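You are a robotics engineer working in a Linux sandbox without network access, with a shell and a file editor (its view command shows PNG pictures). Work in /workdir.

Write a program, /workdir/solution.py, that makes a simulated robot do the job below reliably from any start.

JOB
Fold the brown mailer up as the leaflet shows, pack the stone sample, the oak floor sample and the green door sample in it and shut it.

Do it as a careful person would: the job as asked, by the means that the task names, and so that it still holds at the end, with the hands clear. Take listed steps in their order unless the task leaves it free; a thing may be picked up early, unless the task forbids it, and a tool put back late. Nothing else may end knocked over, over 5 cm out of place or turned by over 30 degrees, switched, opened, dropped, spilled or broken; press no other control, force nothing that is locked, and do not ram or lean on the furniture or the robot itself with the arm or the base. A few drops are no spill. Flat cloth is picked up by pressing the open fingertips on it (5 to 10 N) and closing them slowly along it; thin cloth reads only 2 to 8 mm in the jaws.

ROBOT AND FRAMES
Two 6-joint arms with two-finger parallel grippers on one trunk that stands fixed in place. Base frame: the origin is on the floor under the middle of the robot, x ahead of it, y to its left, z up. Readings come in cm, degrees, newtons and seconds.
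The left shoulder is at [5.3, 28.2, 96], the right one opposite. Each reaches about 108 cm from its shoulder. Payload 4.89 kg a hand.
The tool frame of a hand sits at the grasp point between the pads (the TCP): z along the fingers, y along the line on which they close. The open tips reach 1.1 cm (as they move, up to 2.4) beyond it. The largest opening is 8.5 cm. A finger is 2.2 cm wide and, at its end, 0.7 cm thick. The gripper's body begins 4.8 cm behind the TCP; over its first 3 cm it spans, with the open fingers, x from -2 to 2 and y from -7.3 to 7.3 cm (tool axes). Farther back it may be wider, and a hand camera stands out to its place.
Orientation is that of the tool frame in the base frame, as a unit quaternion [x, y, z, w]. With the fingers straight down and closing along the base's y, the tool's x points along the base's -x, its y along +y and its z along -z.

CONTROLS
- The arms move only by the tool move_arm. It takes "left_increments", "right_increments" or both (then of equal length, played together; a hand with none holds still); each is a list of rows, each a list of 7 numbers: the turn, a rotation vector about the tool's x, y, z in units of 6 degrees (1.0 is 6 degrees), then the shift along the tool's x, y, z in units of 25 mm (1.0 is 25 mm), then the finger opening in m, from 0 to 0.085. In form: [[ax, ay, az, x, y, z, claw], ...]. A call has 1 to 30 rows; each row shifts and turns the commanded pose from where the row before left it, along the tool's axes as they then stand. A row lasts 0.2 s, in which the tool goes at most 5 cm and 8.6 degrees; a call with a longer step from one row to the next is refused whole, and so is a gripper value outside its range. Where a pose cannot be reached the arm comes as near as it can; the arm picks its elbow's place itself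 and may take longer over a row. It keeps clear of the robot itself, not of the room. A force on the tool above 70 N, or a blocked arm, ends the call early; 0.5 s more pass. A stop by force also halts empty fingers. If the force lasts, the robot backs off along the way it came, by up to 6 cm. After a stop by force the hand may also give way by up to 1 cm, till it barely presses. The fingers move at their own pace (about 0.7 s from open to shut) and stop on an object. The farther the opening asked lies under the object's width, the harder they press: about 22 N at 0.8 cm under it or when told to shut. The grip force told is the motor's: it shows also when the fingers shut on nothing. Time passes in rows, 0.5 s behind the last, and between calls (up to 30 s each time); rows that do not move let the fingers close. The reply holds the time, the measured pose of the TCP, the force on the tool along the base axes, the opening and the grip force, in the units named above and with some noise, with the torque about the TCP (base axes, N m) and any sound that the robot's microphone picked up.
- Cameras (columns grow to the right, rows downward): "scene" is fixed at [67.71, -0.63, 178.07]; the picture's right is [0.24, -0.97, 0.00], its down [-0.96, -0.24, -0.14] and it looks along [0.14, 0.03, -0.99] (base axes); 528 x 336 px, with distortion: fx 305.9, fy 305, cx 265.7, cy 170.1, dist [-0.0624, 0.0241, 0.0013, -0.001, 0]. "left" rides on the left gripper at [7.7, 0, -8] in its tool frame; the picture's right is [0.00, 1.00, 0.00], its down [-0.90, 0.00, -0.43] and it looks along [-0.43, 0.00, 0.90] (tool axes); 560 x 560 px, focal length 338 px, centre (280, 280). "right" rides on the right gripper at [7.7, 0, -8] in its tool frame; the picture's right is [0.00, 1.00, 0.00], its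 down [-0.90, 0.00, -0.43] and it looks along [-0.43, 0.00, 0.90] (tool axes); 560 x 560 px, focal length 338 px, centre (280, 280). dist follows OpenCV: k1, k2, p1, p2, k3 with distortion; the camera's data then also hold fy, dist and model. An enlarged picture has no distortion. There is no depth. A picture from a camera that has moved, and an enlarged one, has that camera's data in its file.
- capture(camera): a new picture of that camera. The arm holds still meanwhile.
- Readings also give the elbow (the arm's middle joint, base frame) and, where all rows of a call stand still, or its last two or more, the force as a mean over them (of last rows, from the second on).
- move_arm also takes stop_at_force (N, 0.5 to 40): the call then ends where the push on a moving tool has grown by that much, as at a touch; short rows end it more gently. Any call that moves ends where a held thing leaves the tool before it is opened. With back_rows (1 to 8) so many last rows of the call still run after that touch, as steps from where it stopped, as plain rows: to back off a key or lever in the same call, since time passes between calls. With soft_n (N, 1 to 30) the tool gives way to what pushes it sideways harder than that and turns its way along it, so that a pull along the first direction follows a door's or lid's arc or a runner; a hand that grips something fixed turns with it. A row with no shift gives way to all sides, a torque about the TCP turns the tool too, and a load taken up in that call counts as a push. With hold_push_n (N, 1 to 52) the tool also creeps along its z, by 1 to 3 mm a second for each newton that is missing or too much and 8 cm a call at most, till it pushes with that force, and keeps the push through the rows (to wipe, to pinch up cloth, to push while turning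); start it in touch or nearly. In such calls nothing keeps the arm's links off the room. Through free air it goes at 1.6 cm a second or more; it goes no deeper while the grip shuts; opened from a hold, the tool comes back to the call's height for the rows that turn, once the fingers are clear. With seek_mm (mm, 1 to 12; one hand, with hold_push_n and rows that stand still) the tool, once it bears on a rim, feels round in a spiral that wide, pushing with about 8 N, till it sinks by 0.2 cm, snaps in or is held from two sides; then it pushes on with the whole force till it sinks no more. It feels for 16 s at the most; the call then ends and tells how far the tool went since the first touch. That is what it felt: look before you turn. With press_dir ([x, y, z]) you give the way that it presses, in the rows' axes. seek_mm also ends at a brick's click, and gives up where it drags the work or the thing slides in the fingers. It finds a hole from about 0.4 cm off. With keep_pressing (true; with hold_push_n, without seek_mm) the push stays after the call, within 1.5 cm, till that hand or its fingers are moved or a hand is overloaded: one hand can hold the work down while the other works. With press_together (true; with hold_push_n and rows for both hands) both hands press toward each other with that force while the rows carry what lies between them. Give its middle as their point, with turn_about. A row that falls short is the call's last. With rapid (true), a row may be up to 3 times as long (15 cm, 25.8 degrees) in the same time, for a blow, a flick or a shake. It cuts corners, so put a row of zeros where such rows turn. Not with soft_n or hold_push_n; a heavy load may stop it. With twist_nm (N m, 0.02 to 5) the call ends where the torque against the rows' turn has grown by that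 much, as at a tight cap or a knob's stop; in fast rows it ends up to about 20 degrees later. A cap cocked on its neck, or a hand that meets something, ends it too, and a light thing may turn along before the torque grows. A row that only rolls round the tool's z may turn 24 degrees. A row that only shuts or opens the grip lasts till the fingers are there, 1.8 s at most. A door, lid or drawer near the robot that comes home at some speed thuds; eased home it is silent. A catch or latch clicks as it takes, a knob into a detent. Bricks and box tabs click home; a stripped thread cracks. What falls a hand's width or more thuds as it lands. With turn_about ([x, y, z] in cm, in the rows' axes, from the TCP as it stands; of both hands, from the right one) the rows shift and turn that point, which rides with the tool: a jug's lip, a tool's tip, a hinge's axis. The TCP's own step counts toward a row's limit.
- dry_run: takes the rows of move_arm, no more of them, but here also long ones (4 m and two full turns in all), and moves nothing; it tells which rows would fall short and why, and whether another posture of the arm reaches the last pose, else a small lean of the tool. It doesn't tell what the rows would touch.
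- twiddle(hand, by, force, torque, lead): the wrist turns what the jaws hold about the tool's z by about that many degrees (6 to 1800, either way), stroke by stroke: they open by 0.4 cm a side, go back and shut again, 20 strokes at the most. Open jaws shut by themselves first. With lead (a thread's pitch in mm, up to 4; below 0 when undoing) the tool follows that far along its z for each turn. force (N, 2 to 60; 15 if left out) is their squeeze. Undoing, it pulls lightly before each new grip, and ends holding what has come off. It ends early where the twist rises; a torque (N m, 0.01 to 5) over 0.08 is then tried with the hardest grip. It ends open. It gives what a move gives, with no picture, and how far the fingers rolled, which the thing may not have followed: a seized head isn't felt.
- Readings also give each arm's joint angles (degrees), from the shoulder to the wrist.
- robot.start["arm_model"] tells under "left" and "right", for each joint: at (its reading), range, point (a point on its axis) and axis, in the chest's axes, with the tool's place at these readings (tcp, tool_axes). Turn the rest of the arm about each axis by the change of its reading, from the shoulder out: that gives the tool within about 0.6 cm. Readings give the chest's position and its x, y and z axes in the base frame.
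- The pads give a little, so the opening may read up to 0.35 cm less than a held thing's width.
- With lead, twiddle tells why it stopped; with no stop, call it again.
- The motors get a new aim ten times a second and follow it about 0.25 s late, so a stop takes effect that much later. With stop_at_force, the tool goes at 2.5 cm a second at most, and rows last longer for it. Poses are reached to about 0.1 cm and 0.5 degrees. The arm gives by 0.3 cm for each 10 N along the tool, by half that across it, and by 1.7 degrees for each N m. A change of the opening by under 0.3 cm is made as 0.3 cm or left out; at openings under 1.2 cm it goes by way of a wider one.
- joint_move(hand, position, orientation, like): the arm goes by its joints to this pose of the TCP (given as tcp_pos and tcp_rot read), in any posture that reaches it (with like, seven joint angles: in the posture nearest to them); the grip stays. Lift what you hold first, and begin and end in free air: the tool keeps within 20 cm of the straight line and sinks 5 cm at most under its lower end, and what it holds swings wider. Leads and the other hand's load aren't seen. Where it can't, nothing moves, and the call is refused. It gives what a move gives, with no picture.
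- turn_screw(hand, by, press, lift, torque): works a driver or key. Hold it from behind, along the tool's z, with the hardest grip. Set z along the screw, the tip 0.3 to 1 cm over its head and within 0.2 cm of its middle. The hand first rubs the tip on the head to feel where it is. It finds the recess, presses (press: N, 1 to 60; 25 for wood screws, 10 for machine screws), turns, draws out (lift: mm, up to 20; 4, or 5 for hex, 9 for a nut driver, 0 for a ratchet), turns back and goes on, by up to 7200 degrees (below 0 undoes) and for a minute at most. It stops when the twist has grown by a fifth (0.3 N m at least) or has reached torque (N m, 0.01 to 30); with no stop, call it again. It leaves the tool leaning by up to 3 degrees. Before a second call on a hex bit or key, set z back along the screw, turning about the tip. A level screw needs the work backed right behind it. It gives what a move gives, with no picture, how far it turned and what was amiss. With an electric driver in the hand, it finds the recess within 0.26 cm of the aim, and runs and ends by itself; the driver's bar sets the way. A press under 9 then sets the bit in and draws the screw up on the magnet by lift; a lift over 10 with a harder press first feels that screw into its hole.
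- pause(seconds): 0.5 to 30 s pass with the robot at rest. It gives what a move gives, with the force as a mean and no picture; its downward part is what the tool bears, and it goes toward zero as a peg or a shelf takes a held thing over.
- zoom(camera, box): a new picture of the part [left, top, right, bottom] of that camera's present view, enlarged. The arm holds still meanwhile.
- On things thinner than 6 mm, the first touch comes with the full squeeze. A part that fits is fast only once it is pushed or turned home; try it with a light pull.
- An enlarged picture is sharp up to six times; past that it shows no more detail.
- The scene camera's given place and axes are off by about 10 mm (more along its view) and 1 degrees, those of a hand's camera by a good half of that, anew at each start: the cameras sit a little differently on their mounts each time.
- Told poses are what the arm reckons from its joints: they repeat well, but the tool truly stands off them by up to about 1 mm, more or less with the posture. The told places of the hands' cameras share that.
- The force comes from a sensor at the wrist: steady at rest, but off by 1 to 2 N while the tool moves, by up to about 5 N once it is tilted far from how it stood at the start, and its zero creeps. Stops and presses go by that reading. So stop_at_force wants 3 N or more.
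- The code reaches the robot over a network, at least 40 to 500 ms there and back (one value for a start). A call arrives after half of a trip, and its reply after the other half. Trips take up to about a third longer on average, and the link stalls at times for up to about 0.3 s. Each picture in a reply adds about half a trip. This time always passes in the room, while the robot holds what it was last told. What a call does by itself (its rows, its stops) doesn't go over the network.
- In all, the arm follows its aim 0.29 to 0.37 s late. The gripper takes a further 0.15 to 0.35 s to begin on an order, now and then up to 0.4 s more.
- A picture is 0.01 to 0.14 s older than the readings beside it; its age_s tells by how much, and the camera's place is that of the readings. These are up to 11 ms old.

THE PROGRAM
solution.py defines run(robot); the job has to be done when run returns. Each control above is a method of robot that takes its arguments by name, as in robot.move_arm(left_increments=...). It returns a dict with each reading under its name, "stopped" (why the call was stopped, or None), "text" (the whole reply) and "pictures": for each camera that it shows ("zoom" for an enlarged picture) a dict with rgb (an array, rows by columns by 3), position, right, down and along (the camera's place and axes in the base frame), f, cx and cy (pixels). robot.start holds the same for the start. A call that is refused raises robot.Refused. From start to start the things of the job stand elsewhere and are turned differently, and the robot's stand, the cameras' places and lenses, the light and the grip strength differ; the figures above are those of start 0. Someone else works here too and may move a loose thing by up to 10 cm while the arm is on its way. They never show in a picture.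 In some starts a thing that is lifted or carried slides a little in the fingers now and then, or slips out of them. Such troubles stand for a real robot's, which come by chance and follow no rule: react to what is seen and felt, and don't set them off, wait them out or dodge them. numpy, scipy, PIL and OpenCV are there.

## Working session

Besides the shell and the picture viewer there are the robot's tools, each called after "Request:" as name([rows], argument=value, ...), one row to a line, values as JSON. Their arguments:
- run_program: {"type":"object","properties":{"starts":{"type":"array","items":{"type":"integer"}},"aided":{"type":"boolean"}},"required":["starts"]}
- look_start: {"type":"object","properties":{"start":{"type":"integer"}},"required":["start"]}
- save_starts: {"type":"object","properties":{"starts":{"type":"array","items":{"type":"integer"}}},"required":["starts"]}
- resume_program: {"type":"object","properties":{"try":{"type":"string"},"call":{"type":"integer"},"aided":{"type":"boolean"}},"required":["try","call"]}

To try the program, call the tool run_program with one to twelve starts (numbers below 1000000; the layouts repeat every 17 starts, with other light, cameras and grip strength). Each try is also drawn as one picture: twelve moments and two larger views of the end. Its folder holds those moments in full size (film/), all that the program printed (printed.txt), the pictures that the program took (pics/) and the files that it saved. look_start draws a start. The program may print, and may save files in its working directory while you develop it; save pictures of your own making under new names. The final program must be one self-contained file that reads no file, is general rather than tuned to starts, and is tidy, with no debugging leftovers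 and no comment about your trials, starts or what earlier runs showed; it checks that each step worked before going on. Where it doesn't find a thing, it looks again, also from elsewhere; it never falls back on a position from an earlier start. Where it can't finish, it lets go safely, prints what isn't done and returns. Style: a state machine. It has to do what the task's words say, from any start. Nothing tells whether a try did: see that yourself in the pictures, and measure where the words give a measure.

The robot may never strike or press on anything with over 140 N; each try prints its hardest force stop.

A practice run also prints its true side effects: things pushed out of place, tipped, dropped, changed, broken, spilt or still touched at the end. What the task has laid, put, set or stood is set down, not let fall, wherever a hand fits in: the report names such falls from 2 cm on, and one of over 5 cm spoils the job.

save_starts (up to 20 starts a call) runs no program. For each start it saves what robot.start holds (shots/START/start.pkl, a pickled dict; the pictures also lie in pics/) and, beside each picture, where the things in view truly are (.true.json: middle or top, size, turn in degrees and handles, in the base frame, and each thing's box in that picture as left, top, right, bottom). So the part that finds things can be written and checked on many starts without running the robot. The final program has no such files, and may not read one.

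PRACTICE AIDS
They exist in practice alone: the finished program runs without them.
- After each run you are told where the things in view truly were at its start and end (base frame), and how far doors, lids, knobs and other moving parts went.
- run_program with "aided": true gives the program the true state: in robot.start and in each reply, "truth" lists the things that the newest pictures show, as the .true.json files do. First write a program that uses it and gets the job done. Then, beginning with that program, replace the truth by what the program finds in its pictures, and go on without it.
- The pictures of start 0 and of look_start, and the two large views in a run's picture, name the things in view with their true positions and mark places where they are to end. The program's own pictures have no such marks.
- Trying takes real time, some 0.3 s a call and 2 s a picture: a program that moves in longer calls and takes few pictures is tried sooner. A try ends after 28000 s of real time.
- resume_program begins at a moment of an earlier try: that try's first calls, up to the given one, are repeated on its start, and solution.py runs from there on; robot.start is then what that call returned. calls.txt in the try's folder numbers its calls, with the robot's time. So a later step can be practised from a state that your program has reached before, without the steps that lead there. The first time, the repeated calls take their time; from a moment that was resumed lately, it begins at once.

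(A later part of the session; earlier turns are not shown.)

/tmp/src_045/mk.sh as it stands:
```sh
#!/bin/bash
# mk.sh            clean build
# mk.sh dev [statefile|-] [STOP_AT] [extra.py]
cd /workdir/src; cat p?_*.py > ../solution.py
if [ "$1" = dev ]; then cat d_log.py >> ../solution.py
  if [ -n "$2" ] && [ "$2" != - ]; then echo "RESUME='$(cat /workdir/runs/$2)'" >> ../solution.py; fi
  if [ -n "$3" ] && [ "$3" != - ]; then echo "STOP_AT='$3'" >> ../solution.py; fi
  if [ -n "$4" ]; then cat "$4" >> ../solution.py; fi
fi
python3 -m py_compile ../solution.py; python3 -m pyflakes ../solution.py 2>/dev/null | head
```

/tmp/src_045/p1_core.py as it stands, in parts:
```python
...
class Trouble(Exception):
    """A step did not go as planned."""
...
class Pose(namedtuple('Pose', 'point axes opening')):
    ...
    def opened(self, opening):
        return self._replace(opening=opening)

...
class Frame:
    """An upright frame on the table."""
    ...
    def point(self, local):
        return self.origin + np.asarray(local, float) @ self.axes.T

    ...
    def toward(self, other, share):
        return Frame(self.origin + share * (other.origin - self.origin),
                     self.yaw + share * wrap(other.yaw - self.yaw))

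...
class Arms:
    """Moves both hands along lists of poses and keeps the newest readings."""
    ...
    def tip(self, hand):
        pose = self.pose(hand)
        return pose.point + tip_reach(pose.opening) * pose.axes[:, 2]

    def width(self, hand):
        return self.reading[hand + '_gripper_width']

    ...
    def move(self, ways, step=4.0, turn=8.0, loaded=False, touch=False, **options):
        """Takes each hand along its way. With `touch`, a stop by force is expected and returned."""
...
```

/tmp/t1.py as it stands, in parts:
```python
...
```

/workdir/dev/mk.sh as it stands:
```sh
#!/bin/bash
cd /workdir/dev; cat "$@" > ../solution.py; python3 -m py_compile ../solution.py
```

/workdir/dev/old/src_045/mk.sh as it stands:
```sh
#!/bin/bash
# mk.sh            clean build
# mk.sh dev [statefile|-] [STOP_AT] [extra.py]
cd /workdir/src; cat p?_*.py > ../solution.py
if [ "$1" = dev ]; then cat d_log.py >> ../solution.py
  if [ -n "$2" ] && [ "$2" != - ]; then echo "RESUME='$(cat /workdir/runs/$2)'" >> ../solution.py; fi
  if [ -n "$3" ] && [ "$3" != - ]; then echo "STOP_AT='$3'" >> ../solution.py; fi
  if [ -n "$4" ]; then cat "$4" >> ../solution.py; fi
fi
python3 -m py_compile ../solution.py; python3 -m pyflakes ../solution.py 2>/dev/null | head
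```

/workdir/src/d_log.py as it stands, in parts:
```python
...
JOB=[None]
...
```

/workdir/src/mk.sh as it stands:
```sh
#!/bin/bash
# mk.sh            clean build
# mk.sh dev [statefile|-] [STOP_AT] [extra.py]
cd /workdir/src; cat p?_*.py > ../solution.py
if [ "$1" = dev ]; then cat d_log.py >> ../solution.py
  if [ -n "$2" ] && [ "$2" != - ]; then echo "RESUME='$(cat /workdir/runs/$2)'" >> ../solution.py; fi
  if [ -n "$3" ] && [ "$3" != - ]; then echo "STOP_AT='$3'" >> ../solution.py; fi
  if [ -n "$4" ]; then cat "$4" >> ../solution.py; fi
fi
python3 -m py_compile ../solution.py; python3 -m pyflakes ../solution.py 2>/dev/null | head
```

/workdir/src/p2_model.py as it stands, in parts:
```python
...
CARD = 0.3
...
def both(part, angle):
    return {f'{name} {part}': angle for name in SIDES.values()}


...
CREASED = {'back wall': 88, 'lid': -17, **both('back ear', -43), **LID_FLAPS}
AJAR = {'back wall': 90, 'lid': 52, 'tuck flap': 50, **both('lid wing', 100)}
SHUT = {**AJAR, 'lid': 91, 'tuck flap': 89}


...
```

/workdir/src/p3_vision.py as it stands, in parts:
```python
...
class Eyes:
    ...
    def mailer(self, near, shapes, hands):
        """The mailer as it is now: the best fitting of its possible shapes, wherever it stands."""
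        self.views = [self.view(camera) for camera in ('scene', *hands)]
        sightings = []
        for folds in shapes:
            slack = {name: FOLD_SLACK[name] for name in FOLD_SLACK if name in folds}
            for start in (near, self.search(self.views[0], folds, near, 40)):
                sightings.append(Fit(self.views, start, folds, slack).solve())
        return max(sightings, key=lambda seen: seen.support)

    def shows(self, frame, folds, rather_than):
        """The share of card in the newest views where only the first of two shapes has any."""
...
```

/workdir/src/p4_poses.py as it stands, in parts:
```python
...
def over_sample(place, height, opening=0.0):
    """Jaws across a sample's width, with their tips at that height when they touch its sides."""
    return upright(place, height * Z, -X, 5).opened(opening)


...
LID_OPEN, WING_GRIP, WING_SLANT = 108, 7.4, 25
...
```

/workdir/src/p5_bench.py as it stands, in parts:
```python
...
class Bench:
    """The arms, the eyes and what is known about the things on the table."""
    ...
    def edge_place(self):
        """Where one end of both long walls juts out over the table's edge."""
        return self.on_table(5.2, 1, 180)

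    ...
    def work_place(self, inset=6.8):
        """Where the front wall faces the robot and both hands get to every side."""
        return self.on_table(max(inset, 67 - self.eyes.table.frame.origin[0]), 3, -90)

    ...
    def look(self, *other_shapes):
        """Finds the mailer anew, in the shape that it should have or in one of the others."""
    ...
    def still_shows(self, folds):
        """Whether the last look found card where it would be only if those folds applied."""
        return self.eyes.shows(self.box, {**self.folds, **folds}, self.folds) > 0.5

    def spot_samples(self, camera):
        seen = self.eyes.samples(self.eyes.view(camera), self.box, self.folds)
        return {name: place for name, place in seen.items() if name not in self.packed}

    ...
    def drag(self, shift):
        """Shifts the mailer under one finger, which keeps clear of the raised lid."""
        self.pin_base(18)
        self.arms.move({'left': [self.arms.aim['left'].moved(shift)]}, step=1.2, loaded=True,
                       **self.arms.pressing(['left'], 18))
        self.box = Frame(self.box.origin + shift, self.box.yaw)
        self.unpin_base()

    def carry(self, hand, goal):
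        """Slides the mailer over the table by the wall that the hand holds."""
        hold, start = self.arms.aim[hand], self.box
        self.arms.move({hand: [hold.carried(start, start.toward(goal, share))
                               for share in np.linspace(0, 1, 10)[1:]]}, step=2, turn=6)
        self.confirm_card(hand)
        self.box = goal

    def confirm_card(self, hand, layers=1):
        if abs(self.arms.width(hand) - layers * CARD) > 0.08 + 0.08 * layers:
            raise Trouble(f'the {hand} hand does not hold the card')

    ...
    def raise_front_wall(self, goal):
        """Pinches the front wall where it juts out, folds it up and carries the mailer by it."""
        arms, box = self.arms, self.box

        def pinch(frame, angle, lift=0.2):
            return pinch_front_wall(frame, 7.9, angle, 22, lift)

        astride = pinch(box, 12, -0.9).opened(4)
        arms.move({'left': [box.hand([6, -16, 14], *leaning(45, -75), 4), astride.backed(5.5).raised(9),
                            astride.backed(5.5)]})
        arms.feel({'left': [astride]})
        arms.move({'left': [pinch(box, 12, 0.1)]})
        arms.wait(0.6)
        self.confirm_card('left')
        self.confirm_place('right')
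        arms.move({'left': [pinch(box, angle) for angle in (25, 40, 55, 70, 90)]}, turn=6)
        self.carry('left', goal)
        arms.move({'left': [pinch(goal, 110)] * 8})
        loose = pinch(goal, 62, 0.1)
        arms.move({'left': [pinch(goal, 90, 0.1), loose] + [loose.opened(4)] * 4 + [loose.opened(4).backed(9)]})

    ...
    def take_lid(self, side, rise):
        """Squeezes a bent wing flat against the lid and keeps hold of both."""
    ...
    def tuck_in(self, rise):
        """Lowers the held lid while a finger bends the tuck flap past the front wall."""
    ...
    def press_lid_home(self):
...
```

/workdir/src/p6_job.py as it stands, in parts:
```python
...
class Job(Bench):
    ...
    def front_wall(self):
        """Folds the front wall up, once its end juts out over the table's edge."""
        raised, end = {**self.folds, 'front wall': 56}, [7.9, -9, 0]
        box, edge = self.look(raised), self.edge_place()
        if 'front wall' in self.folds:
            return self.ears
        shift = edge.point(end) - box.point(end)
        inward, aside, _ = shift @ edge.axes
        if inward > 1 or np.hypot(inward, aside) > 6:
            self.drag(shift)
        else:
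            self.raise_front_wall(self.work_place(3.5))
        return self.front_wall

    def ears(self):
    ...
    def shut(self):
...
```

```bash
    def pack(self):
        """Packs the next sample, unless it has slipped from the hand into the box already."""
        name = next(name for name in SAMPLES if name not in self.packed)
        before, self.contents = self.contents, self.eyes.contents(self.settle())
        changed = before is not None and np.mean(np.linalg.norm(self.contents - before, axis=-1) > 0.3) > 0.08
        if not changed or name in self.spot_samples('scene'):
            self.lay_in(name)
        self.packed.append(name)
        self.samples.pop(name, None)
        self.contents = None
        return self.wings if len(self.packed) == len(SAMPLES) else self.pack

    def wings(self):
        """Folds both wings of the lid right over. The left hand ends up holding the lid."""
        box = self.settle()
        flat = [side for side in (-1, 1) if self.folds[f'{SIDES[side]} lid wing'] < 40]
        if flat:
            self.take_wings(flat)
        for side in (-1, 1):
            if side in flat:
                self.bend_wing(side)
            self.take_lid(side, LID_OPEN)
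        self.arms.move({'right': [fork_lid(box, 1, *stage) for stage in FORK_STAGES[::-1]]}, step=1.5)
        self.arms.move({'right': [upright(box, [20, -2, 26])]})
        return self.shut

    def shut(self):
        """Shuts the lid with its wings and its tuck flap inside the walls."""
        rise, ajar = LID_OPEN, {**self.folds, **AJAR}
        if self.arms.tip('left')[2] > self.eyes.height + 28:
            self.look(*({**ajar, 'lid': angle, 'tuck flap': 25} for angle in (-15, 5, 25)), ajar)
            rise = 180 - self.folds['back wall'] - self.folds['lid']
            self.take_lid(-1, rise)
        self.tuck_in(rise)
        self.press_lid_home()
        self.folds = {**self.folds, **SHUT}
        self.look()
        if self.still_shows(AJAR):
            raise Trouble('the lid has sprung open')
        self.is_shut = True
        return None


def run(robot):
    Job(robot).run()
E
python3 - <<'E'
def sub(f,a,b):
    s=open(f).read(); assert s.count(a)==1,(f,a,s.count(a)); open(f,'w').write(s.replace(a,b))
f='/workdir/src/p4_poses.py'
sub(f,'''def over_sample(place''','''GRIP_HEIGHT, LOW_CARRY, HIGH_CARRY = 0.4, 3.2, 8.6


def over_sample(place''')
sub(f,'''LID_OPEN, WING_GRIP, WING_SLANT = 108, 7.4, 25
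''','''LID_OPEN, WING_GRIP, WING_SLANT = 108, 7.4, 25

# Depth, opening and gap behind the lid, as the jaws go over a bent wing.
FORK_STAGES = ((-5.5, 4.1, 0.6), (0, 4.1, 0.6), (2, 4.1, 0.5), (2.6, 3, 0.3), (3, 1.6, 0.1))

# Rise of the lid, bend of the tuck flap and the finger's distance from its crease, as the lid shuts.
TUCK_STAGES = ((45, 0, 4.3), (45, 25, 4.3), (45, 50, 4.3), (44, 70, 4.3), (42, 92, 4.3), (38, 122, 4.1),
               (32, 126, 3.9), (27, 127, 3.7), (21, 122, 3.1))
''')
f='/workdir/src/d_log.py'
sub(f,"if f.name in vars(Job)][-1]","if hasattr(Job,f.name)][-1]")
sub(f,"if k not in('arms','eyes') and not callable(v)","if k not in('arms','eyes','state') and not callable(v)")
sub(f,"first=[getattr(J,d['name'])]","J.state=getattr(J,START_AT or d['name'])")
sub(f,"try: J.run(*first)","try: J.run()")
sub(f,"STOP_AT=None;","STOP_AT=None; START_AT=None;")
E
mv src/p5_job.py src/p5_bench.py; src/mk.sh dev; wc -l solution.py
cat > /tmp/t1.py <<'E'
exec(open('/workdir/dev/chk.py').read())
import pickle,glob
np.set_printoptions(precision=2,suppress=True)
src=open('/workdir/src/d_log.py').read()
def unflat(o):
    if isinstance(o,tuple) and o and isinstance(o[0],str):
        if o[0]=='@F': return S.Frame(*o[1:])
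        if o[0]=='@T': t=S.Table.__new__(S.Table); vars(t).update(unflat(o[1])); return t
    if isinstance(o,dict): return {k:unflat(v) for k,v in o.items()}
    return o
def load(run):
    d=pickle.load(open(f'/workdir/runs/{run}/shots.pkl','rb'))
    E=S.Eyes(None); E.mounts.update(d['mounts']); E.height=d['height']; E.table=unflat(d['table'])
    return E,d['shots']
def view(E,s): return S.View(s['camera'],{**s['picture'],'rgb':cv2.imdecode(s['picture']['rgb'],1)},E.mounts)
E
cp /tmp/t1.py dev/off.py
cat > /tmp/t2.py <<'E'
exec(open('/workdir/dev/off.py').read())
R={}
for run in sorted(glob.glob('/workdir/runs/045_*')):
    E,sh=load(run.split('/')[-1]); last=None; prev=None; out=[]
    for i,s in enumerate(sh):
        if 'look' in s:
            last=s['look']
            if s['state'] in('pack','shut') and len(last[3])==2 and last[2][0].get('lid',0)<50:
                E.views=[view(E,x) for x in sh[i-2:i+1]]; fo=last[2][0]
                F=S.Fit(E.views,S.Frame(last[0],last[1]),fo,{}).solve().frame; c=E.contents(F)
                if prev is not None: out.append(round(float(np.mean(np.linalg.norm(c-prev,axis=-1)>.3)),2))
                prev=c
            continue
        if s['state'] not in('clear_table','pack') or last is None or any('look' in x for x in sh[i+1:i+3] if x['call']-s['call']<=2 and len(x.get('look',[0,0,0,[]])[3])>=x['call']-s['call']): continue
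        m=s['truth']['brown mailer']; f=E.samples(view(E,s),S.Frame([*m['centre'][:2],E.height],m['yaw']),last[2][0])
        R.setdefault(s['camera']=='scene',[]).extend([[*(p.origin[:2]-s['truth'][n]['centre'][:2]),S.wrap(p.yaw-s['truth'][n]['yaw'],180)] for n,p in f.items()])
        out.append(s['camera'][0]+str(len(f)))
    print(run[-11:],*out)
for k,v in R.items(): v=np.array(v); print(k,len(v),v.mean(0),np.abs(v).max(0))
E
python3 /tmp/t2.py
```

```text
1657 solution.py
/045_start0 s3 s3 l2 s3 s3 r1 s3 s3 l1 s3 s3 l1 0.28 s2 r1 0.3 s1 l1 0.28 0.01
/045_start1 s3 s3 l2 s3 s3 r1 s3 s3 l1 s3 s3 l2 0.32 s2 r1 0.32 s1 l1 0.28
045_start11 s3 s3 l1 s3
/045_start2 s3 s3 r1 s3 s3 l1 0.26 s2 r1 0.23 s1 l1 0.0 s0 l1 l1 0.28
/045_start3 s3 s3 l1 s3 s3 l1 s3 s3 l2 0.35 s2 r1 0.29 s1 l1 0.27
/045_start4 s3 s3 l2 0.31 s2 r1 0.31 s1 s1 l1 0.27
/045_start7 s3 s3 r1 s3 s3 l1 0.34 s2 r1 0.33 s1 l1 0.26
/045_start8 s3 s3 r1 s3 s3 l1 0.34 s2 r1 0.29 s1 l1 0.28
True 139 [-0.03 -0.04  0.  ] [0.33 0.5  8.  ]
False 40 [-0.    0.01  0.08] [0.4  0.58 3.  ]
```

```bash
cd /workdir; cat > dev/sub.py <<'E'
def sub(f,a,b):
    f='/workdir/src/'+f; s=open(f).read(); assert s.count(a)==1,(f,a,s.count(a)); open(f,'w').write(s.replace(a,b))
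E
python3 - <<'E'
exec(open('/workdir/dev/sub.py').read())
sub('p5_bench.py','''        self.carry('left', goal)
        arms.move({'left': [pinch(goal, 110)] * 8})
''','''        self.confirm_card('left')
        self.folds['front wall'] = 56
        self.carry('left', goal)
        arms.move({'left': [pinch(goal, 110)] * 8})
''')
sub('p5_bench.py','''        hold, start = self.arms.aim[hand], self.box
''','''        hold, start = self.arms.aim[hand], self.box
        self.box = start.toward(goal, 0.5)
''')
sub('p3_vision.py','folds, near, 40)','folds, near, 48)')
sub('p6_job.py','''        raised, end = {**self.folds, 'front wall': 56}, [7.9, -9, 0]
        box, edge = self.look(raised), self.edge_place()
        if 'front wall' in self.folds:
            return self.ears
        shift = edge.point(end) - box.point(end)
        inward, aside, _ = shift @ edge.axes
        if inward > 1 or np.hypot(inward, aside) > 6:
            self.drag(shift)
        else:
            self.raise_front_wall(self.work_place(3.5))
        return self.front_wall
''','''        if 'front wall' not in self.folds:
            edge, end = self.edge_place(), [7.9, -9, 0]
            shift = edge.point(end) - self.look().point(end)
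            if shift @ edge.axes[:, 0] > 1 or np.linalg.norm(shift) > 6:
                self.drag(shift)
                return self.front_wall
            self.raise_front_wall(self.work_place(3.5))
        return self.ears
''')
sub('p6_job.py','''        rise, ajar = LID_OPEN, {**self.folds, **AJAR}
        if self.arms.tip('left')[2] > self.eyes.height + 28:
            self.look(*({**ajar, 'lid': angle, 'tuck flap': 25} for angle in (-15, 5, 25)), ajar)
            rise = 180 - self.folds['back wall'] - self.folds['lid']
            self.take_lid(-1, rise)
        self.tuck_in(rise)
        self.press_lid_home()
        self.folds = {**self.folds, **SHUT}
        self.look()
        if self.still_shows(AJAR):
            raise Trouble('the lid has sprung open')
        self.is_shut = True
''','''        holding = self.arms.width('left') > 2 * CARD
        rise = LID_OPEN if holding else self.lid_rise()
        if rise:
            if not holding:
                self.take_lid(-1, rise)
            self.tuck_in(rise)
            self.press_lid_home()
            if self.lid_rise():
                raise Trouble('the lid has sprung open')
        self.is_shut = True
''')
sub('p5_bench.py','''    def spot_samples(self, camera):''','''    def lid_rise(self):
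        """Looks how far the lid, with its wings folded, stands open: 0 if it is shut."""
        self.folds = shut = {**self.folds, **SHUT}
        self.look(*({**shut, 'lid': lid, 'tuck flap': tuck} for lid, tuck in ((-15, 0), (15, 0), (52, 50))))
        if self.eyes.shows(self.box, self.folds, shut) < 0.5:
            return 0
        return 180 - self.folds['back wall'] - self.folds['lid']

    def spot_samples(self, camera):''')
sub('p2_model.py','''AJAR = {'back wall': 90, 'lid': 52, 'tuck flap': 50, **both('lid wing', 100)}
SHUT = {**AJAR, 'lid': 91, 'tuck flap': 89}
''','''SHUT = {'back wall': 90, 'lid': 91, 'tuck flap': 89, **both('lid wing', 100)}
''')
E
src/mk.sh dev 041_start10/state_189.txt pack
```

```text
(no output)
```

Request:
resume_program(try="041_start10", call=189, aided=true)

```text
start 10: the program ran to its end; ended at 427 s after 58 calls; force stops 0; side effects: none; picture: runs/046_start10/film.png
truly, at the start (base frame, cm): brown mailer middle [81.3, 5.4, 74.1], turned 142.0 degrees; stone sample middle [81.6, 43.1, 74.9], turned 145.0 degrees; brown mailer inside top [81.1, 5.1, 74.3], turned 142.0 degrees; oak floor sample middle [78.1, -46.1, 74.8], turned 14.0 degrees; green door sample middle [104.3, 20.6, 74.8], turned -51.0 degrees; brown mailer tuck flap middle [64.6, -16.1, 74.1], turned to -0.0 degrees (shut 90.0, open 0.0); brown mailer right lid wing middle [61.2, -2.5, 74.1], turned to 0.0 degrees (shut 90.0, open 0.0); brown mailer lid middle [70.0, -9.2, 74.1], turned to -0.0 degrees (shut 90.0, open 0.0); brown mailer left lid wing middle [78.7, -16.0, 74.1], turned to 0.0 degrees (shut 90.0, open 0.0); brown mailer right back ear middle [66.0, 5.7, 74.1], turned to 0.0 degrees (shut 90.0, open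 0.0); brown mailer right front ear middle [77.3, 20.2, 74.1], turned to -0.0 degrees (shut 90.0, open 0.0); brown mailer right inner wall middle [65.6, 17.6, 74.1], turned to 0.0 degrees (shut 90.0, open 0.0); brown mailer back wall middle [75.6, -2.0, 74.1], turned to -0.0 degrees (shut 90.0, open 0.0); brown mailer right wall top middle [68.3, 15.5, 74.1], turned to 0.0 degrees (shut 90.0, open 0.0); brown mailer right outer wall middle [71.1, 13.4, 74.1], turned to 0.0 degrees (shut 90.0, open 0.0); brown mailer left back ear middle [85.4, -9.3, 74.1], turned to 0.0 degrees (shut 90.0, open 0.0)
truly, at the end (base frame, cm): brown mailer middle [69.2, 2.3, 74.1], turned -88.0 degrees; stone sample middle [81.6, 43.1, 74.9], turned 145.0 degrees; brown mailer inside top [69.6, 2.3, 74.3], turned -88.0 degrees; oak floor sample middle [78.1, -46.1, 74.8], turned 14.0 degrees; green door sample middle [104.3, 20.6, 74.8], turned -51.0 degrees; brown mailer left lid wing middle [76.9, 13.6, 86.3], turned to 0.2 degrees (shut 90.0, open 0.0); brown mailer left wall top middle [68.9, 11.8, 80.4], turned to 91.2 degrees (shut 90.0, open 0.0); brown mailer right lid wing middle [77.5, -8.5, 86.3], turned to 1.3 degrees (shut 90.0, open 0.0); brown mailer tuck flap middle [79.9, 2.6, 94.5], turned to -1.3 degrees (shut 90.0, open 0.0); brown mailer left outer wall middle [68.9, 12.2, 77.3], turned to 89.6 degrees (shut 90.0, open 0.0); brown mailer right wall top middle [69.4, -7.2, 80.4], turned to 93.4 degrees (shut 90.0, open 0.0); brown mailer left inner wall middle [68.9, 11.5, 77.3], turned to 88.1 degrees (shut 90.0, open 0.0); brown mailer lid middle [77.2, 2.5, 86.2], turned to -17.0 degrees (shut 90.0, open 0.0); brown mailer right outer wall middle [69.4, -7.5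, 77.3], turned to 89.6 degrees (shut 90.0, open 0.0); brown mailer right inner wall middle [69.4, -6.8, 77.3], turned to 85.9 degrees (shut 90.0, open 0.0)
truly, parts that move: brown mailer tuck flap turns from 90 (shut) to 0 (open) degrees: -0 at the start, -1.3 to -0 on the way, -1.3 at the end; brown mailer right lid wing turns from 90 (shut) to 0 (open) degrees: 0 at the start, 0 to 1.3 on the way, 1.3 at the end; brown mailer lid turns from 90 (shut) to 0 (open) degrees: -0 at the start, -17 to -0 on the way, -17 at the end; brown mailer left lid wing turns from 90 (shut) to 0 (open) degrees: 0 at the start, 0 to 0.2 on the way, 0.2 at the end; brown mailer right back ear turns from 90 (shut) to 0 (open) degrees: 0 at the start, 0 to 90 on the way, 89.5 at the end; brown mailer right front ear turns from 90 (shut) to 0 (open) degrees: -0 at the start, -0 to 90 on the way, 89.5 at the end; brown mailer right inner wall turns from 90 (shut) to 0 (open) degrees: 0 at the start, 0 to 108.8 on the way, 85.9 at the end; brown mailer back wall turns from 90 (shut) to 0 (open) degrees: -0 at the start, -0 to 90.1 on the way, 89.3 at the end
```

```bash
cd /workdir; dev/lg 046 189 216; dev/lg 046
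```

```text
#193 337s take_fron:1148 l[-5.9 -10.3 6.6]F[1 -1 2]w5.01 box[0.3 0]-0 bawa=90 frwa=58 Lbaea=92 Lfrea=95 li=-17 Rbaea=90 Rfrea=87 Rinwa=40 Rouwa=51 Rwato=55  
#194 340s take_fron:1149 l[-6 -7.8 2.9]F[1 -1 1]w5.01    
#195 341s take_fron:1150 l[-6 -7.6 2.6]F[1 -1 2]w0.28    
#196 343s take_fron:1152 l[-6 -6.2 3]F[0 0 1]w0.28  frwa=89  
LOOK side_wall 1 [69.2 2.8] -88.5 err [0 0.5] 0.5 n 250 Rbaea=96/90 Rfrea=97/87 Rouwa=43/51 Rinwa=50/40
#199 347s raise_spr:1262 r[17.5 -0.1 7.1]F[-2 1 0]w5.01    
#200 350s raise_spr:1263 r[13.3 -0.1 4.7]F[-2 2 0]w5.01    
#201 353s raise_spr:1264 r[7.7 0.1 6.1]F[3 1 -1]w5.07 box[0.2 0]1 Rfrea=90 Rouwa=90  
#202 356s pinch_wal:1273 r[8.1 -0.1 3.2]F[0 0 1]w5.04 box[0.3 0]-0 Rinwa=54 Rouwa=86 Rwato=78  
#203 357s pinch_wal:1274 r[8.5 0 1.6]F[0 0 1]w3.56  Rinwa=61 Rouwa=89 Rwato=90  
#204 359s pinch_wal:1276 r[9.1 0 1.4]F[-2 1 0]w2.52  Rinwa=68 Rwato=95  
#205 360s pinch_wal:1277 r[9.7 0 1.7]F[4 0 -2]w0.92 box[0.1 0]1 Rinwa=109 Rwato=71  
#206 363s pinch_wal:1281 r[9.5 -0.1 9.4]F[0 0 0]w4.03 box[0.3 0]-0 Rinwa=100 Rwato=79  
#207 365s press_tab:1285 r[9.4 0 9.2]F[0 -1 0]w0.0    
#208 366s press_tab:1286 r[9.5 0 7.4]F[0 -1 0]w0.0    
#209 368s press_tab:1288 r[9.4 0 6.4]F[-1 -5 26]w0.0  Rinwa=86 Rwato=94  click, click
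#210 370s press_tab:1291 r[9.5 0 11.1]F[0 0 0]w0.0    
#211 371s press_tab:1292 r[20 -4 18.1]F[0 0 0]w0.0    
#212 374s rest:914 r[33.2 -10 36.1]F[-1 0 0]w0.0    
#213 377s leave_fro:1160 l[-6 -6.1 15.1]F[0 0 0]w3.47    
#214 379s rest:914 l[-28.6 -8.5 36]F[1 0 0]w0.0    
LOOK side_wall 2 [69.2 2.3] -88.5 err [0 0] 0.5 n 546
SHOWS still_shows 0.00
STATE side_wall #217
LOOK side_wall 2 [69.2 2.3] -88.6 err [0 0] 0.4 n 550
side_wall #189;#209 click;side_wall #217;#239 click;pack #247;END pack bawa=89 frwa=90 Lbaea=90 Lfrea=90 Linwa=88 Louwa=90 Lwato=91 li=-17 Rbaea=90 Rfrea=90 Rinwa=86 Rouwa=90 Rwato=93;
```

```bash
cd /workdir
cat > dev/inj1.py <<'E'
DROPS={'stone sample':[(14,8.6),(20,3.2)],'oak floor sample':[(4,8.6)],'green door sample':[]}
_move=Arms.move
def move(self,ways,*a,**k):
    J=JOB[0]; fn=traceback.extract_stack()[-2].name
    if fn=='lay_in' and J.load and DROPS[J.load[0]]:
        h=J.load[1]; x,z=DROPS[J.load[0]].pop(0); side=1 if h=='right' else -1
        p=over_sample(Frame(J.box.point([x*side,.3,0]),J.box.yaw+90),z)
        _move(self,{h:ways[h][:4 if z>5 else 2]+[p]},step=3); _move(self,{h:[p.opened(7)]*3}); _move(self,{h:[p]})
        raise Trouble('INJECTED drop')
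    return _move(self,ways,*a,**k)
Arms.move=move
ONCE={'wing','tuck'}
_bw=Bench.bend_wing
def bw(self,side):
    if side==1 and 'wing' in ONCE: ONCE.remove('wing'); raise Trouble('INJECTED wing')
    _bw(self,side)
Bench.bend_wing=bw
GOOD=TUCK_STAGES
TUCK_STAGES=tuple((a,min(b,98),c) for a,b,c in GOOD)
_pl=Bench.press_lid_home
def pl(self):
    global TUCK_STAGES
    try: _pl(self)
    finally: TUCK_STAGES=GOOD
Bench.press_lid_home=pl
E
src/mk.sh dev 045_start2/state_267.txt - /workdir/dev/inj1.py
```

```text
(no output)
```

Request:
resume_program(try="045_start2", call=267, aided=true)

```text
start 2: the program ran to its end; ended at 739 s after 205 calls; force stops 0; side effects: sample oak was dropped, not set down; oak floor sample was let fall 6 cm into its place; picture: runs/047_start2/film.png
truly, at the start (base frame, cm): brown mailer middle [74.0, 6.9, 74.1], turned -111.0 degrees; stone sample middle [89.3, 48.1, 74.9], turned 148.0 degrees; brown mailer inside top [74.4, 6.8, 74.3], turned -111.0 degrees; oak floor sample middle [68.1, -26.8, 74.8], turned -146.0 degrees; green door sample middle [72.6, 34.9, 74.8], turned -4.0 degrees; brown mailer right inner wall middle [66.8, -11.7, 74.1], turned to 0.0 degrees (shut 90.0, open 0.0); brown mailer right wall top middle [68.0, -8.5, 74.1], turned to 0.0 degrees (shut 90.0, open 0.0); brown mailer right outer wall middle [69.3, -5.2, 74.1], turned to 0.0 degrees (shut 90.0, open 0.0); brown mailer right front ear middle [61.0, -1.2, 74.1], turned to -0.0 degrees (shut 90.0, open 0.0); brown mailer right back ear middle [78.1, -7.8, 74.1], turned to 0.0 degrees (shut 90.0, open 0.0); brown mailer left front ear middle [69.9, 21.6, 74.1], turned to -0.0 degrees (shut 90.0, open 0.0); brown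 mailer front wall middle [65.4, 10.3, 74.1], turned to 0.0 degrees (shut 90.0, open 0.0); brown mailer right lid wing middle [87.3, -10.1, 74.1], turned to 0.0 degrees (shut 90.0, open 0.0); brown mailer back wall middle [82.7, 3.5, 74.1], turned to -0.0 degrees (shut 90.0, open 0.0); brown mailer left inner wall middle [81.2, 25.5, 74.1], turned to 0.0 degrees (shut 90.0, open 0.0); brown mailer left wall top middle [80.0, 22.3, 74.1], turned to 0.0 degrees (shut 90.0, open 0.0)
truly, at the end (base frame, cm): brown mailer middle [69.2, 3.3, 74.1], turned -83.0 degrees; brown mailer left wall top middle [68.0, 12.8, 80.4], turned to 91.1 degrees (shut 90.0, open 0.0); brown mailer left lid wing middle [67.9, 11.4, 79.0], turned to 103.3 degrees (shut 90.0, open 0.0); brown mailer left outer wall middle [68.0, 13.1, 77.3], turned to 89.6 degrees (shut 90.0, open 0.0); brown mailer right wall top middle [70.3, -6.1, 80.5], turned to 90.4 degrees (shut 90.0, open 0.0); brown mailer lid middle [69.3, 3.3, 81.3], turned to 81.2 degrees (shut 90.0, open 0.0); brown mailer tuck flap middle [63.4, 2.6, 79.3], turned to 97.0 degrees (shut 90.0, open 0.0)
truly, parts that move: brown mailer right inner wall turns from 90 (shut) to 0 (open) degrees: 0 at the start, 0 to 109.8 on the way, 88.9 at the end; brown mailer right wall top turns from 90 (shut) to 0 (open) degrees: 0 at the start, 0 to 99.3 on the way, 90.4 at the end; brown mailer right outer wall turns from 90 (shut) to 0 (open) degrees: 0 at the start, -0.2 to 90.4 on the way, 89.6 at the end; brown mailer right front ear turns from 90 (shut) to 0 (open) degrees: -0 at the start, -0 to 171.5 on the way, 89.5 at the end; brown mailer right back ear turns from 90 (shut) to 0 (open) degrees: 0 at the start, -78.9 to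 163 on the way, 89.5 at the end; brown mailer left front ear turns from 90 (shut) to 0 (open) degrees: -0 at the start, -0 to 169.1 on the way, 89.5 at the end; brown mailer front wall turns from 90 (shut) to 0 (open) degrees: 0 at the start, 0 to 108.7 on the way, 89.2 at the end; brown mailer right lid wing turns from 90 (shut) to 0 (open) degrees: 0 at the start, -1.1 to 172 on the way, 98.4 at the end
pack: INJECTED drop
pack: the stone sample is not where it was
pack: INJECTED drop
pack: INJECTED drop
wings: INJECTED wing
shut: the lid has sprung open
The mailer is folded, packed and shut.
```

```bash
cd /workdir; dev/lg 047; dev/lg 047 267 400 | grep -vE "rest:|let_go" | cut -c1-150
```

```text
pack #267;TROUBLE INJECTED drop;pack #286;#292 462s draw_out:1010 l[-13.9 1.3 2.3]F[-1 0 0]w0.0   STOP:the force ;TROUBLE the stone sample is not where it was;pack #305;TROUBLE INJECTED drop;pack #324;pack #345;TROUBLE INJECTED drop;pack #365;pack #369;wings #390;TROUBLE INJECTED wing;wings #412;shut #435;SHOWS lid_rise 0.99;TROUBLE the lid has sprung open;shut #449;SHOWS lid_rise 0.99;END shut bawa=91 frwa=89 Lbaea=90 Lfrea=90 Linwa=88 Lliwi=103 Louwa=90 Lwato=91 li=81 Rbaea=90 Rfrea=90 Rinwa=89 Rliwi=98 Rouwa=90 Rwato=90 tufl=97;
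#273 434s pick:1027 l[-44.7 22.3 12]F[-1 0 0]w8.51 box[0 -0.1]-0 bawa=89 frwa=90 Lbaea=90 Lfrea=90 Linwa=88 Louwa=90 Lwato=91 li=-17 Rbaea=90 Rfrea=90
SAMPLES left sto [89.3 47.9] err [0 -0.2] 0
#275 436s pick:1029 l[-44.6 22.3 4.2]F[-1 0 0]w7.84    
SAMPLES left sto [89.3 47.9] err [0 -0.2] -0
#277 438s pick:1030 l[-44.5 22.3 1.1]F[-1 1 0]w7.84    
SAMPLES left sto [89.2 47.9] err [-0.1 -0.2] -0
#279 440s pick:1032 l[-44.6 22.4 0.4]F[-1 1 3]w5.0    
#280 441s pick:1035 l[-44.5 22.3 3.2]F[-1 1 -2]w5.0  sto@[89.1, 47.9, 77.6]148  
#281 446s lay_in:1082 l[-14 0.3 8.6]F[-1 0 -2]w5.0  sto@[67.7, 16.9, 83.1]-179  
#282 447s lay_in:1082 l[-14 0.3 9.1]F[-1 0 0]w7.03  sto@[67.8, 16.9, 74.9]-179  
#283 448s lay_in:1082 l[-14 0.3 8.2]F[-1 0 0]w0.0    
TROUBLE INJECTED drop
#284 449s put_back:1059    
STATE pack #286
LOOK pack 2 [67.8 3] -89.0 err [0.1 0.1] 0.0 n 685 Rbaea=83/90 Lbaea=83/90
SAMPLES scene gre [72.6 34.8] err [0 -0.1] 4 oak [69 -38.2] err [0.3 0.3] 0 sto [67.9 16.8] err [0.1 -0.1] -1
#291 460s draw_out:1009 l[-13.9 1.2 5.3]F[-1 0 -1]w0.0    
#292 462s draw_out:1010 l[-13.9 1.3 2.3]F[-1 0 0]w0.0   STOP:the force 
#293 463s draw_out:1012 l[-13.9 1.3 2.3]F[-2 -2 10]w0.0    
#294 469s draw_out:1013 l[-35.7 19.2 2.3]F[3 -3 9]w0.0  gre@[72.7, 37.0, 74.8]20 sto@[85.3, 39.0, 74.9]-177  
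#295 471s draw_out:1014 l[-35.8 19.3 25.8]F[-1 0 -1]w0.0    
SAMPLES scene sto [85.3 39] err [0 0] -3 gre [72.6 36.9] err [-0.1 -0.1] -1 oak [69 -38.2] err [0.3 0.3] 0
#299 477s pick:1027 l[-35.8 18.1 11.9]F[-1 0 0]w8.51    
SAMPLES left sto [85.5 38.8] err [0.2 -0.2] 0
#301 478s pick:1029 l[-35.6 18.4 4.2]F[-1 0 0]w7.84  sto@[83.7, 31.4, 74.9]-179  
SAMPLES left sto [83.8 31.2] err [0.2 0.1] -1
TROUBLE the stone sample is not where it was
STATE pack #305
LOOK pack 2 [67.8 2.9] -89.0 err [0.1 0] 0.0 n 762 Rbaea=83/90
SAMPLES scene sto [83.3 29.8] err [-0.1 0] -2 gre [72.6 36.9] err [-0.1 -0.1] -0 oak [69 -38.2] err [0.3 0.3] 0
#311 490s pick:1027 l[-26.5 15.9 11.9]F[-1 1 0]w8.51    
SAMPLES left sto [83.5 29.6] err [0.1 -0.2] -2 gre [73.3 36.9] err [0.6 -0.1] 0
#313 492s pick:1029 l[-26.4 16.2 4.1]F[0 1 0]w7.84    
SAMPLES left sto [83.5 29.6] err [0.1 -0.2] -0
#315 494s pick:1030 l[-26.3 16.2 1.2]F[-1 1 0]w7.84    
SAMPLES left sto [83.5 29.5] err [0.1 -0.3] 0
#317 496s pick:1032 l[-26.3 16.2 0.5]F[-1 -1 3]w5.0    
#318 497s pick:1035 l[-26.3 16.2 3.1]F[-1 0 -2]w5.0  sto@[83.4, 29.5, 77.5]-178  
#319 500s lay_in:1082 l[-20.1 0.3 3.1]F[-1 0 -2]w5.0  sto@[67.6, 23.0, 77.5]-179  
#320 501s lay_in:1082 l[-20.1 0.3 3.7]F[-1 0 0]w7.03  sto@[67.6, 23.0, 74.9]-178  
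#321 502s lay_in:1082 l[-20 0.4 2.9]F[-1 1 0]w0.0    
TROUBLE INJECTED drop
#322 503s put_back:1059    
STATE pack #324
LOOK pack 2 [67.8 2.9] -88.9 err [0.1 0] 0.1 n 737 Rbaea=83/90
SAMPLES scene gre [72.6 36.8] err [-0.1 -0.2] -1 oak [69 -38.2] err [0.3 0.3] 0 sto [67.7 23] err [0.1 0] -2
#330 514s pick:1027 l[-20.1 0.1 11.9]F[0 1 0]w8.47    
SAMPLES left gre [72.7 36.7] err [0 -0.3] 0 sto [67.7 22.9] err [0.1 -0.1] -2
#332 515s pick:1029 l[-20.1 0.3 4.2]F[0 1 0]w7.81    
SAMPLES left sto [67.7 22.8] err [0.1 -0.2] -2
#334 517s pick:1030 l[-19.8 0.4 1.1]F[-1 1 0]w7.81    
SAMPLES left sto [67.6 22.8] err [0 -0.2] -2
#336 520s pick:1032 l[-19.8 0.4 0.4]F[0 0 1]w5.0    
#337 521s pick:1035 l[-19.8 0.2 3.2]F[-1 1 -2]w5.0  sto@[67.4, 22.8, 77.7]-180  
#338 524s lay_in:1082 l[0 0.2 8.5]F[-1 1 -2]w5.0  sto@[67.8, 2.9, 83.0]-179  
LOOK pack 1 [67.8 2.9] -88.9 err [0.1 0] 0.1 n 379 Rbaea=82/90
#341 528s set_down:1047 l[0 0.4 2.3]F[-1 1 -1]w5.0  sto@[67.9, 2.9, 76.8]-178  
#342 530s set_down:1048 l[0 0.3 0.7]F[-1 1 -1]w5.0  sto@[67.9, 2.9, 75.2]-178 STOP:the force 
#343 531s set_down:1051 l[0 0.3 1.1]F[-1 0 0]w6.62    
#344 533s set_down:1053 l[0 0.3 14.4]F[-1 1 0]w6.62    
#345 535s lay_in:1087 l[-18 -5.1 18]F[-1 1 0]w5.03    
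STATE pack #345
LOOK pack 2 [67.8 2.9] -88.9 err [0.1 0] 0.1 n 758 Rbaea=83/90
SAMPLES scene gre [72.6 36.9] err [-0.1 -0.1] -0 oak [69 -38.2] err [0.3 0.3] 0
#352 542s pick:1027 r[41.1 0.5 12]F[-1 1 1]w8.51    
SAMPLES right oak [68.8 -38.4] err [0.1 0.1] 0
#354 543s pick:1029 r[41.4 0.3 4.1]F[0 2 1]w7.84    
SAMPLES right oak [68.7 -38.5] err [0 0] 0
#356 545s pick:1030 r[41.4 0.2 1.2]F[-1 1 0]w7.84    
SAMPLES right oak [68.6 -38.5] err [-0.1 0] 0
#358 548s pick:1032 r[41.4 0.2 0.4]F[0 1 1]w5.0    
#359 549s pick:1035 r[41.4 0 3.2]F[0 2 -1]w5.0  oak@[68.6, -38.5, 77.6]-180  
#360 554s lay_in:1082 r[4.1 0.5 8.5]F[0 1 0]w5.0  oak@[68.3, -1.2, 82.9]-179  
#361 556s lay_in:1082 r[4 0.4 9]F[0 1 1]w6.99  oak@[67.7, -3.3, 75.1]-176  
#362 557s lay_in:1082 r[4 0.3 8.4]F[0 1 1]w0.0    
TROUBLE INJECTED drop
#363 558s put_back:1059    
STATE pack #365
LOOK pack 2 [67.8 2.9] -89.0 err [0.1 0] 0.0 n 761 Rbaea=83/90
SAMPLES scene gre [72.6 36.8] err [-0.1 -0.2] -1
STATE pack #369
LOOK pack 2 [67.8 2.9] -89.0 err [0.1 0] 0.0 n 767 Rbaea=83/90
SAMPLES scene gre [72.6 36.8] err [-0.1 -0.2] -1
#375 569s pick:1027 l[-33.8 5.3 11.9]F[-1 1 0]w8.51    
SAMPLES left gre [72.8 36.8] err [0.1 -0.2] 0
#377 571s pick:1029 l[-33.8 5.8 4.1]F[0 1 0]w7.84    
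SAMPLES left gre [72.8 36.7] err [0.1 -0.3] -1
#379 573s pick:1030 l[-33.8 5.6 1.2]F[-1 1 0]w7.84    
SAMPLES left gre [72.7 36.7] err [0 -0.3] 1
#381 575s pick:1032 l[-33.8 5.6 0.5]F[0 0 2]w5.0    
#382 576s pick:1035 l[-33.7 5.5 3.1]F[-1 0 -1]w5.0  gre@[72.7, 36.6, 77.4]20  
#383 580s lay_in:1082 l[0.1 0.4 8.5]F[-1 0 -1]w5.0  gre@[68.2, 2.8, 82.8]1  
LOOK pack 1 [67.8 2.9] -88.9 err [0.1 0] 0.1 n 385 Rbaea=82/90
#386 582s set_down:1047 l[0 0.3 5.7]F[-1 1 0]w5.0  gre@[68.1, 2.9, 80.0]1  
#387 585s set_down:1048 l[-0.1 0.3 2.6]F[0 1 1]w5.0  gre@[68.1, 2.9, 76.9]1 STOP:the force 
#388 587s set_down:1051 l[-0.1 0.3 2.9]F[-1 0 0]w6.55    
#389 588s set_down:1053 l[-0.1 0.3 14.3]F[0 0 0]w6.55    
#390 591s lay_in:1087 l[-17.8 -4.9 18]F[-1 0 0]w4.96    
STATE wings #390
LOOK wings 2 [67.8 2.9] -88.9 err [0.1 0] 0.1 n 761 Rbaea=83/90
#395 597s take_wing:1301 l[-12 8.4 13.9]F[1 -1 -1]w8.51    
LOOK wings 1 [67.8 3] -88.8 err [0.1 0.1] 0.2 n 513 Rbaea=83/90
#398 601s take_wing:1301 r[12 8.6 14]F[0 1 0]w8.47    
#399 603s take_wing:1304 l[-10.8 8.4 13.5]F[2 -1 -1]w0.33 r[10.9 8.4 13.5]F[-1 1 0]w0.3    
#400 607s bend_wing:1311 l[-7.6 6.7 14.2]F[-2 0 0]w0.3  Lliwi=120  
```

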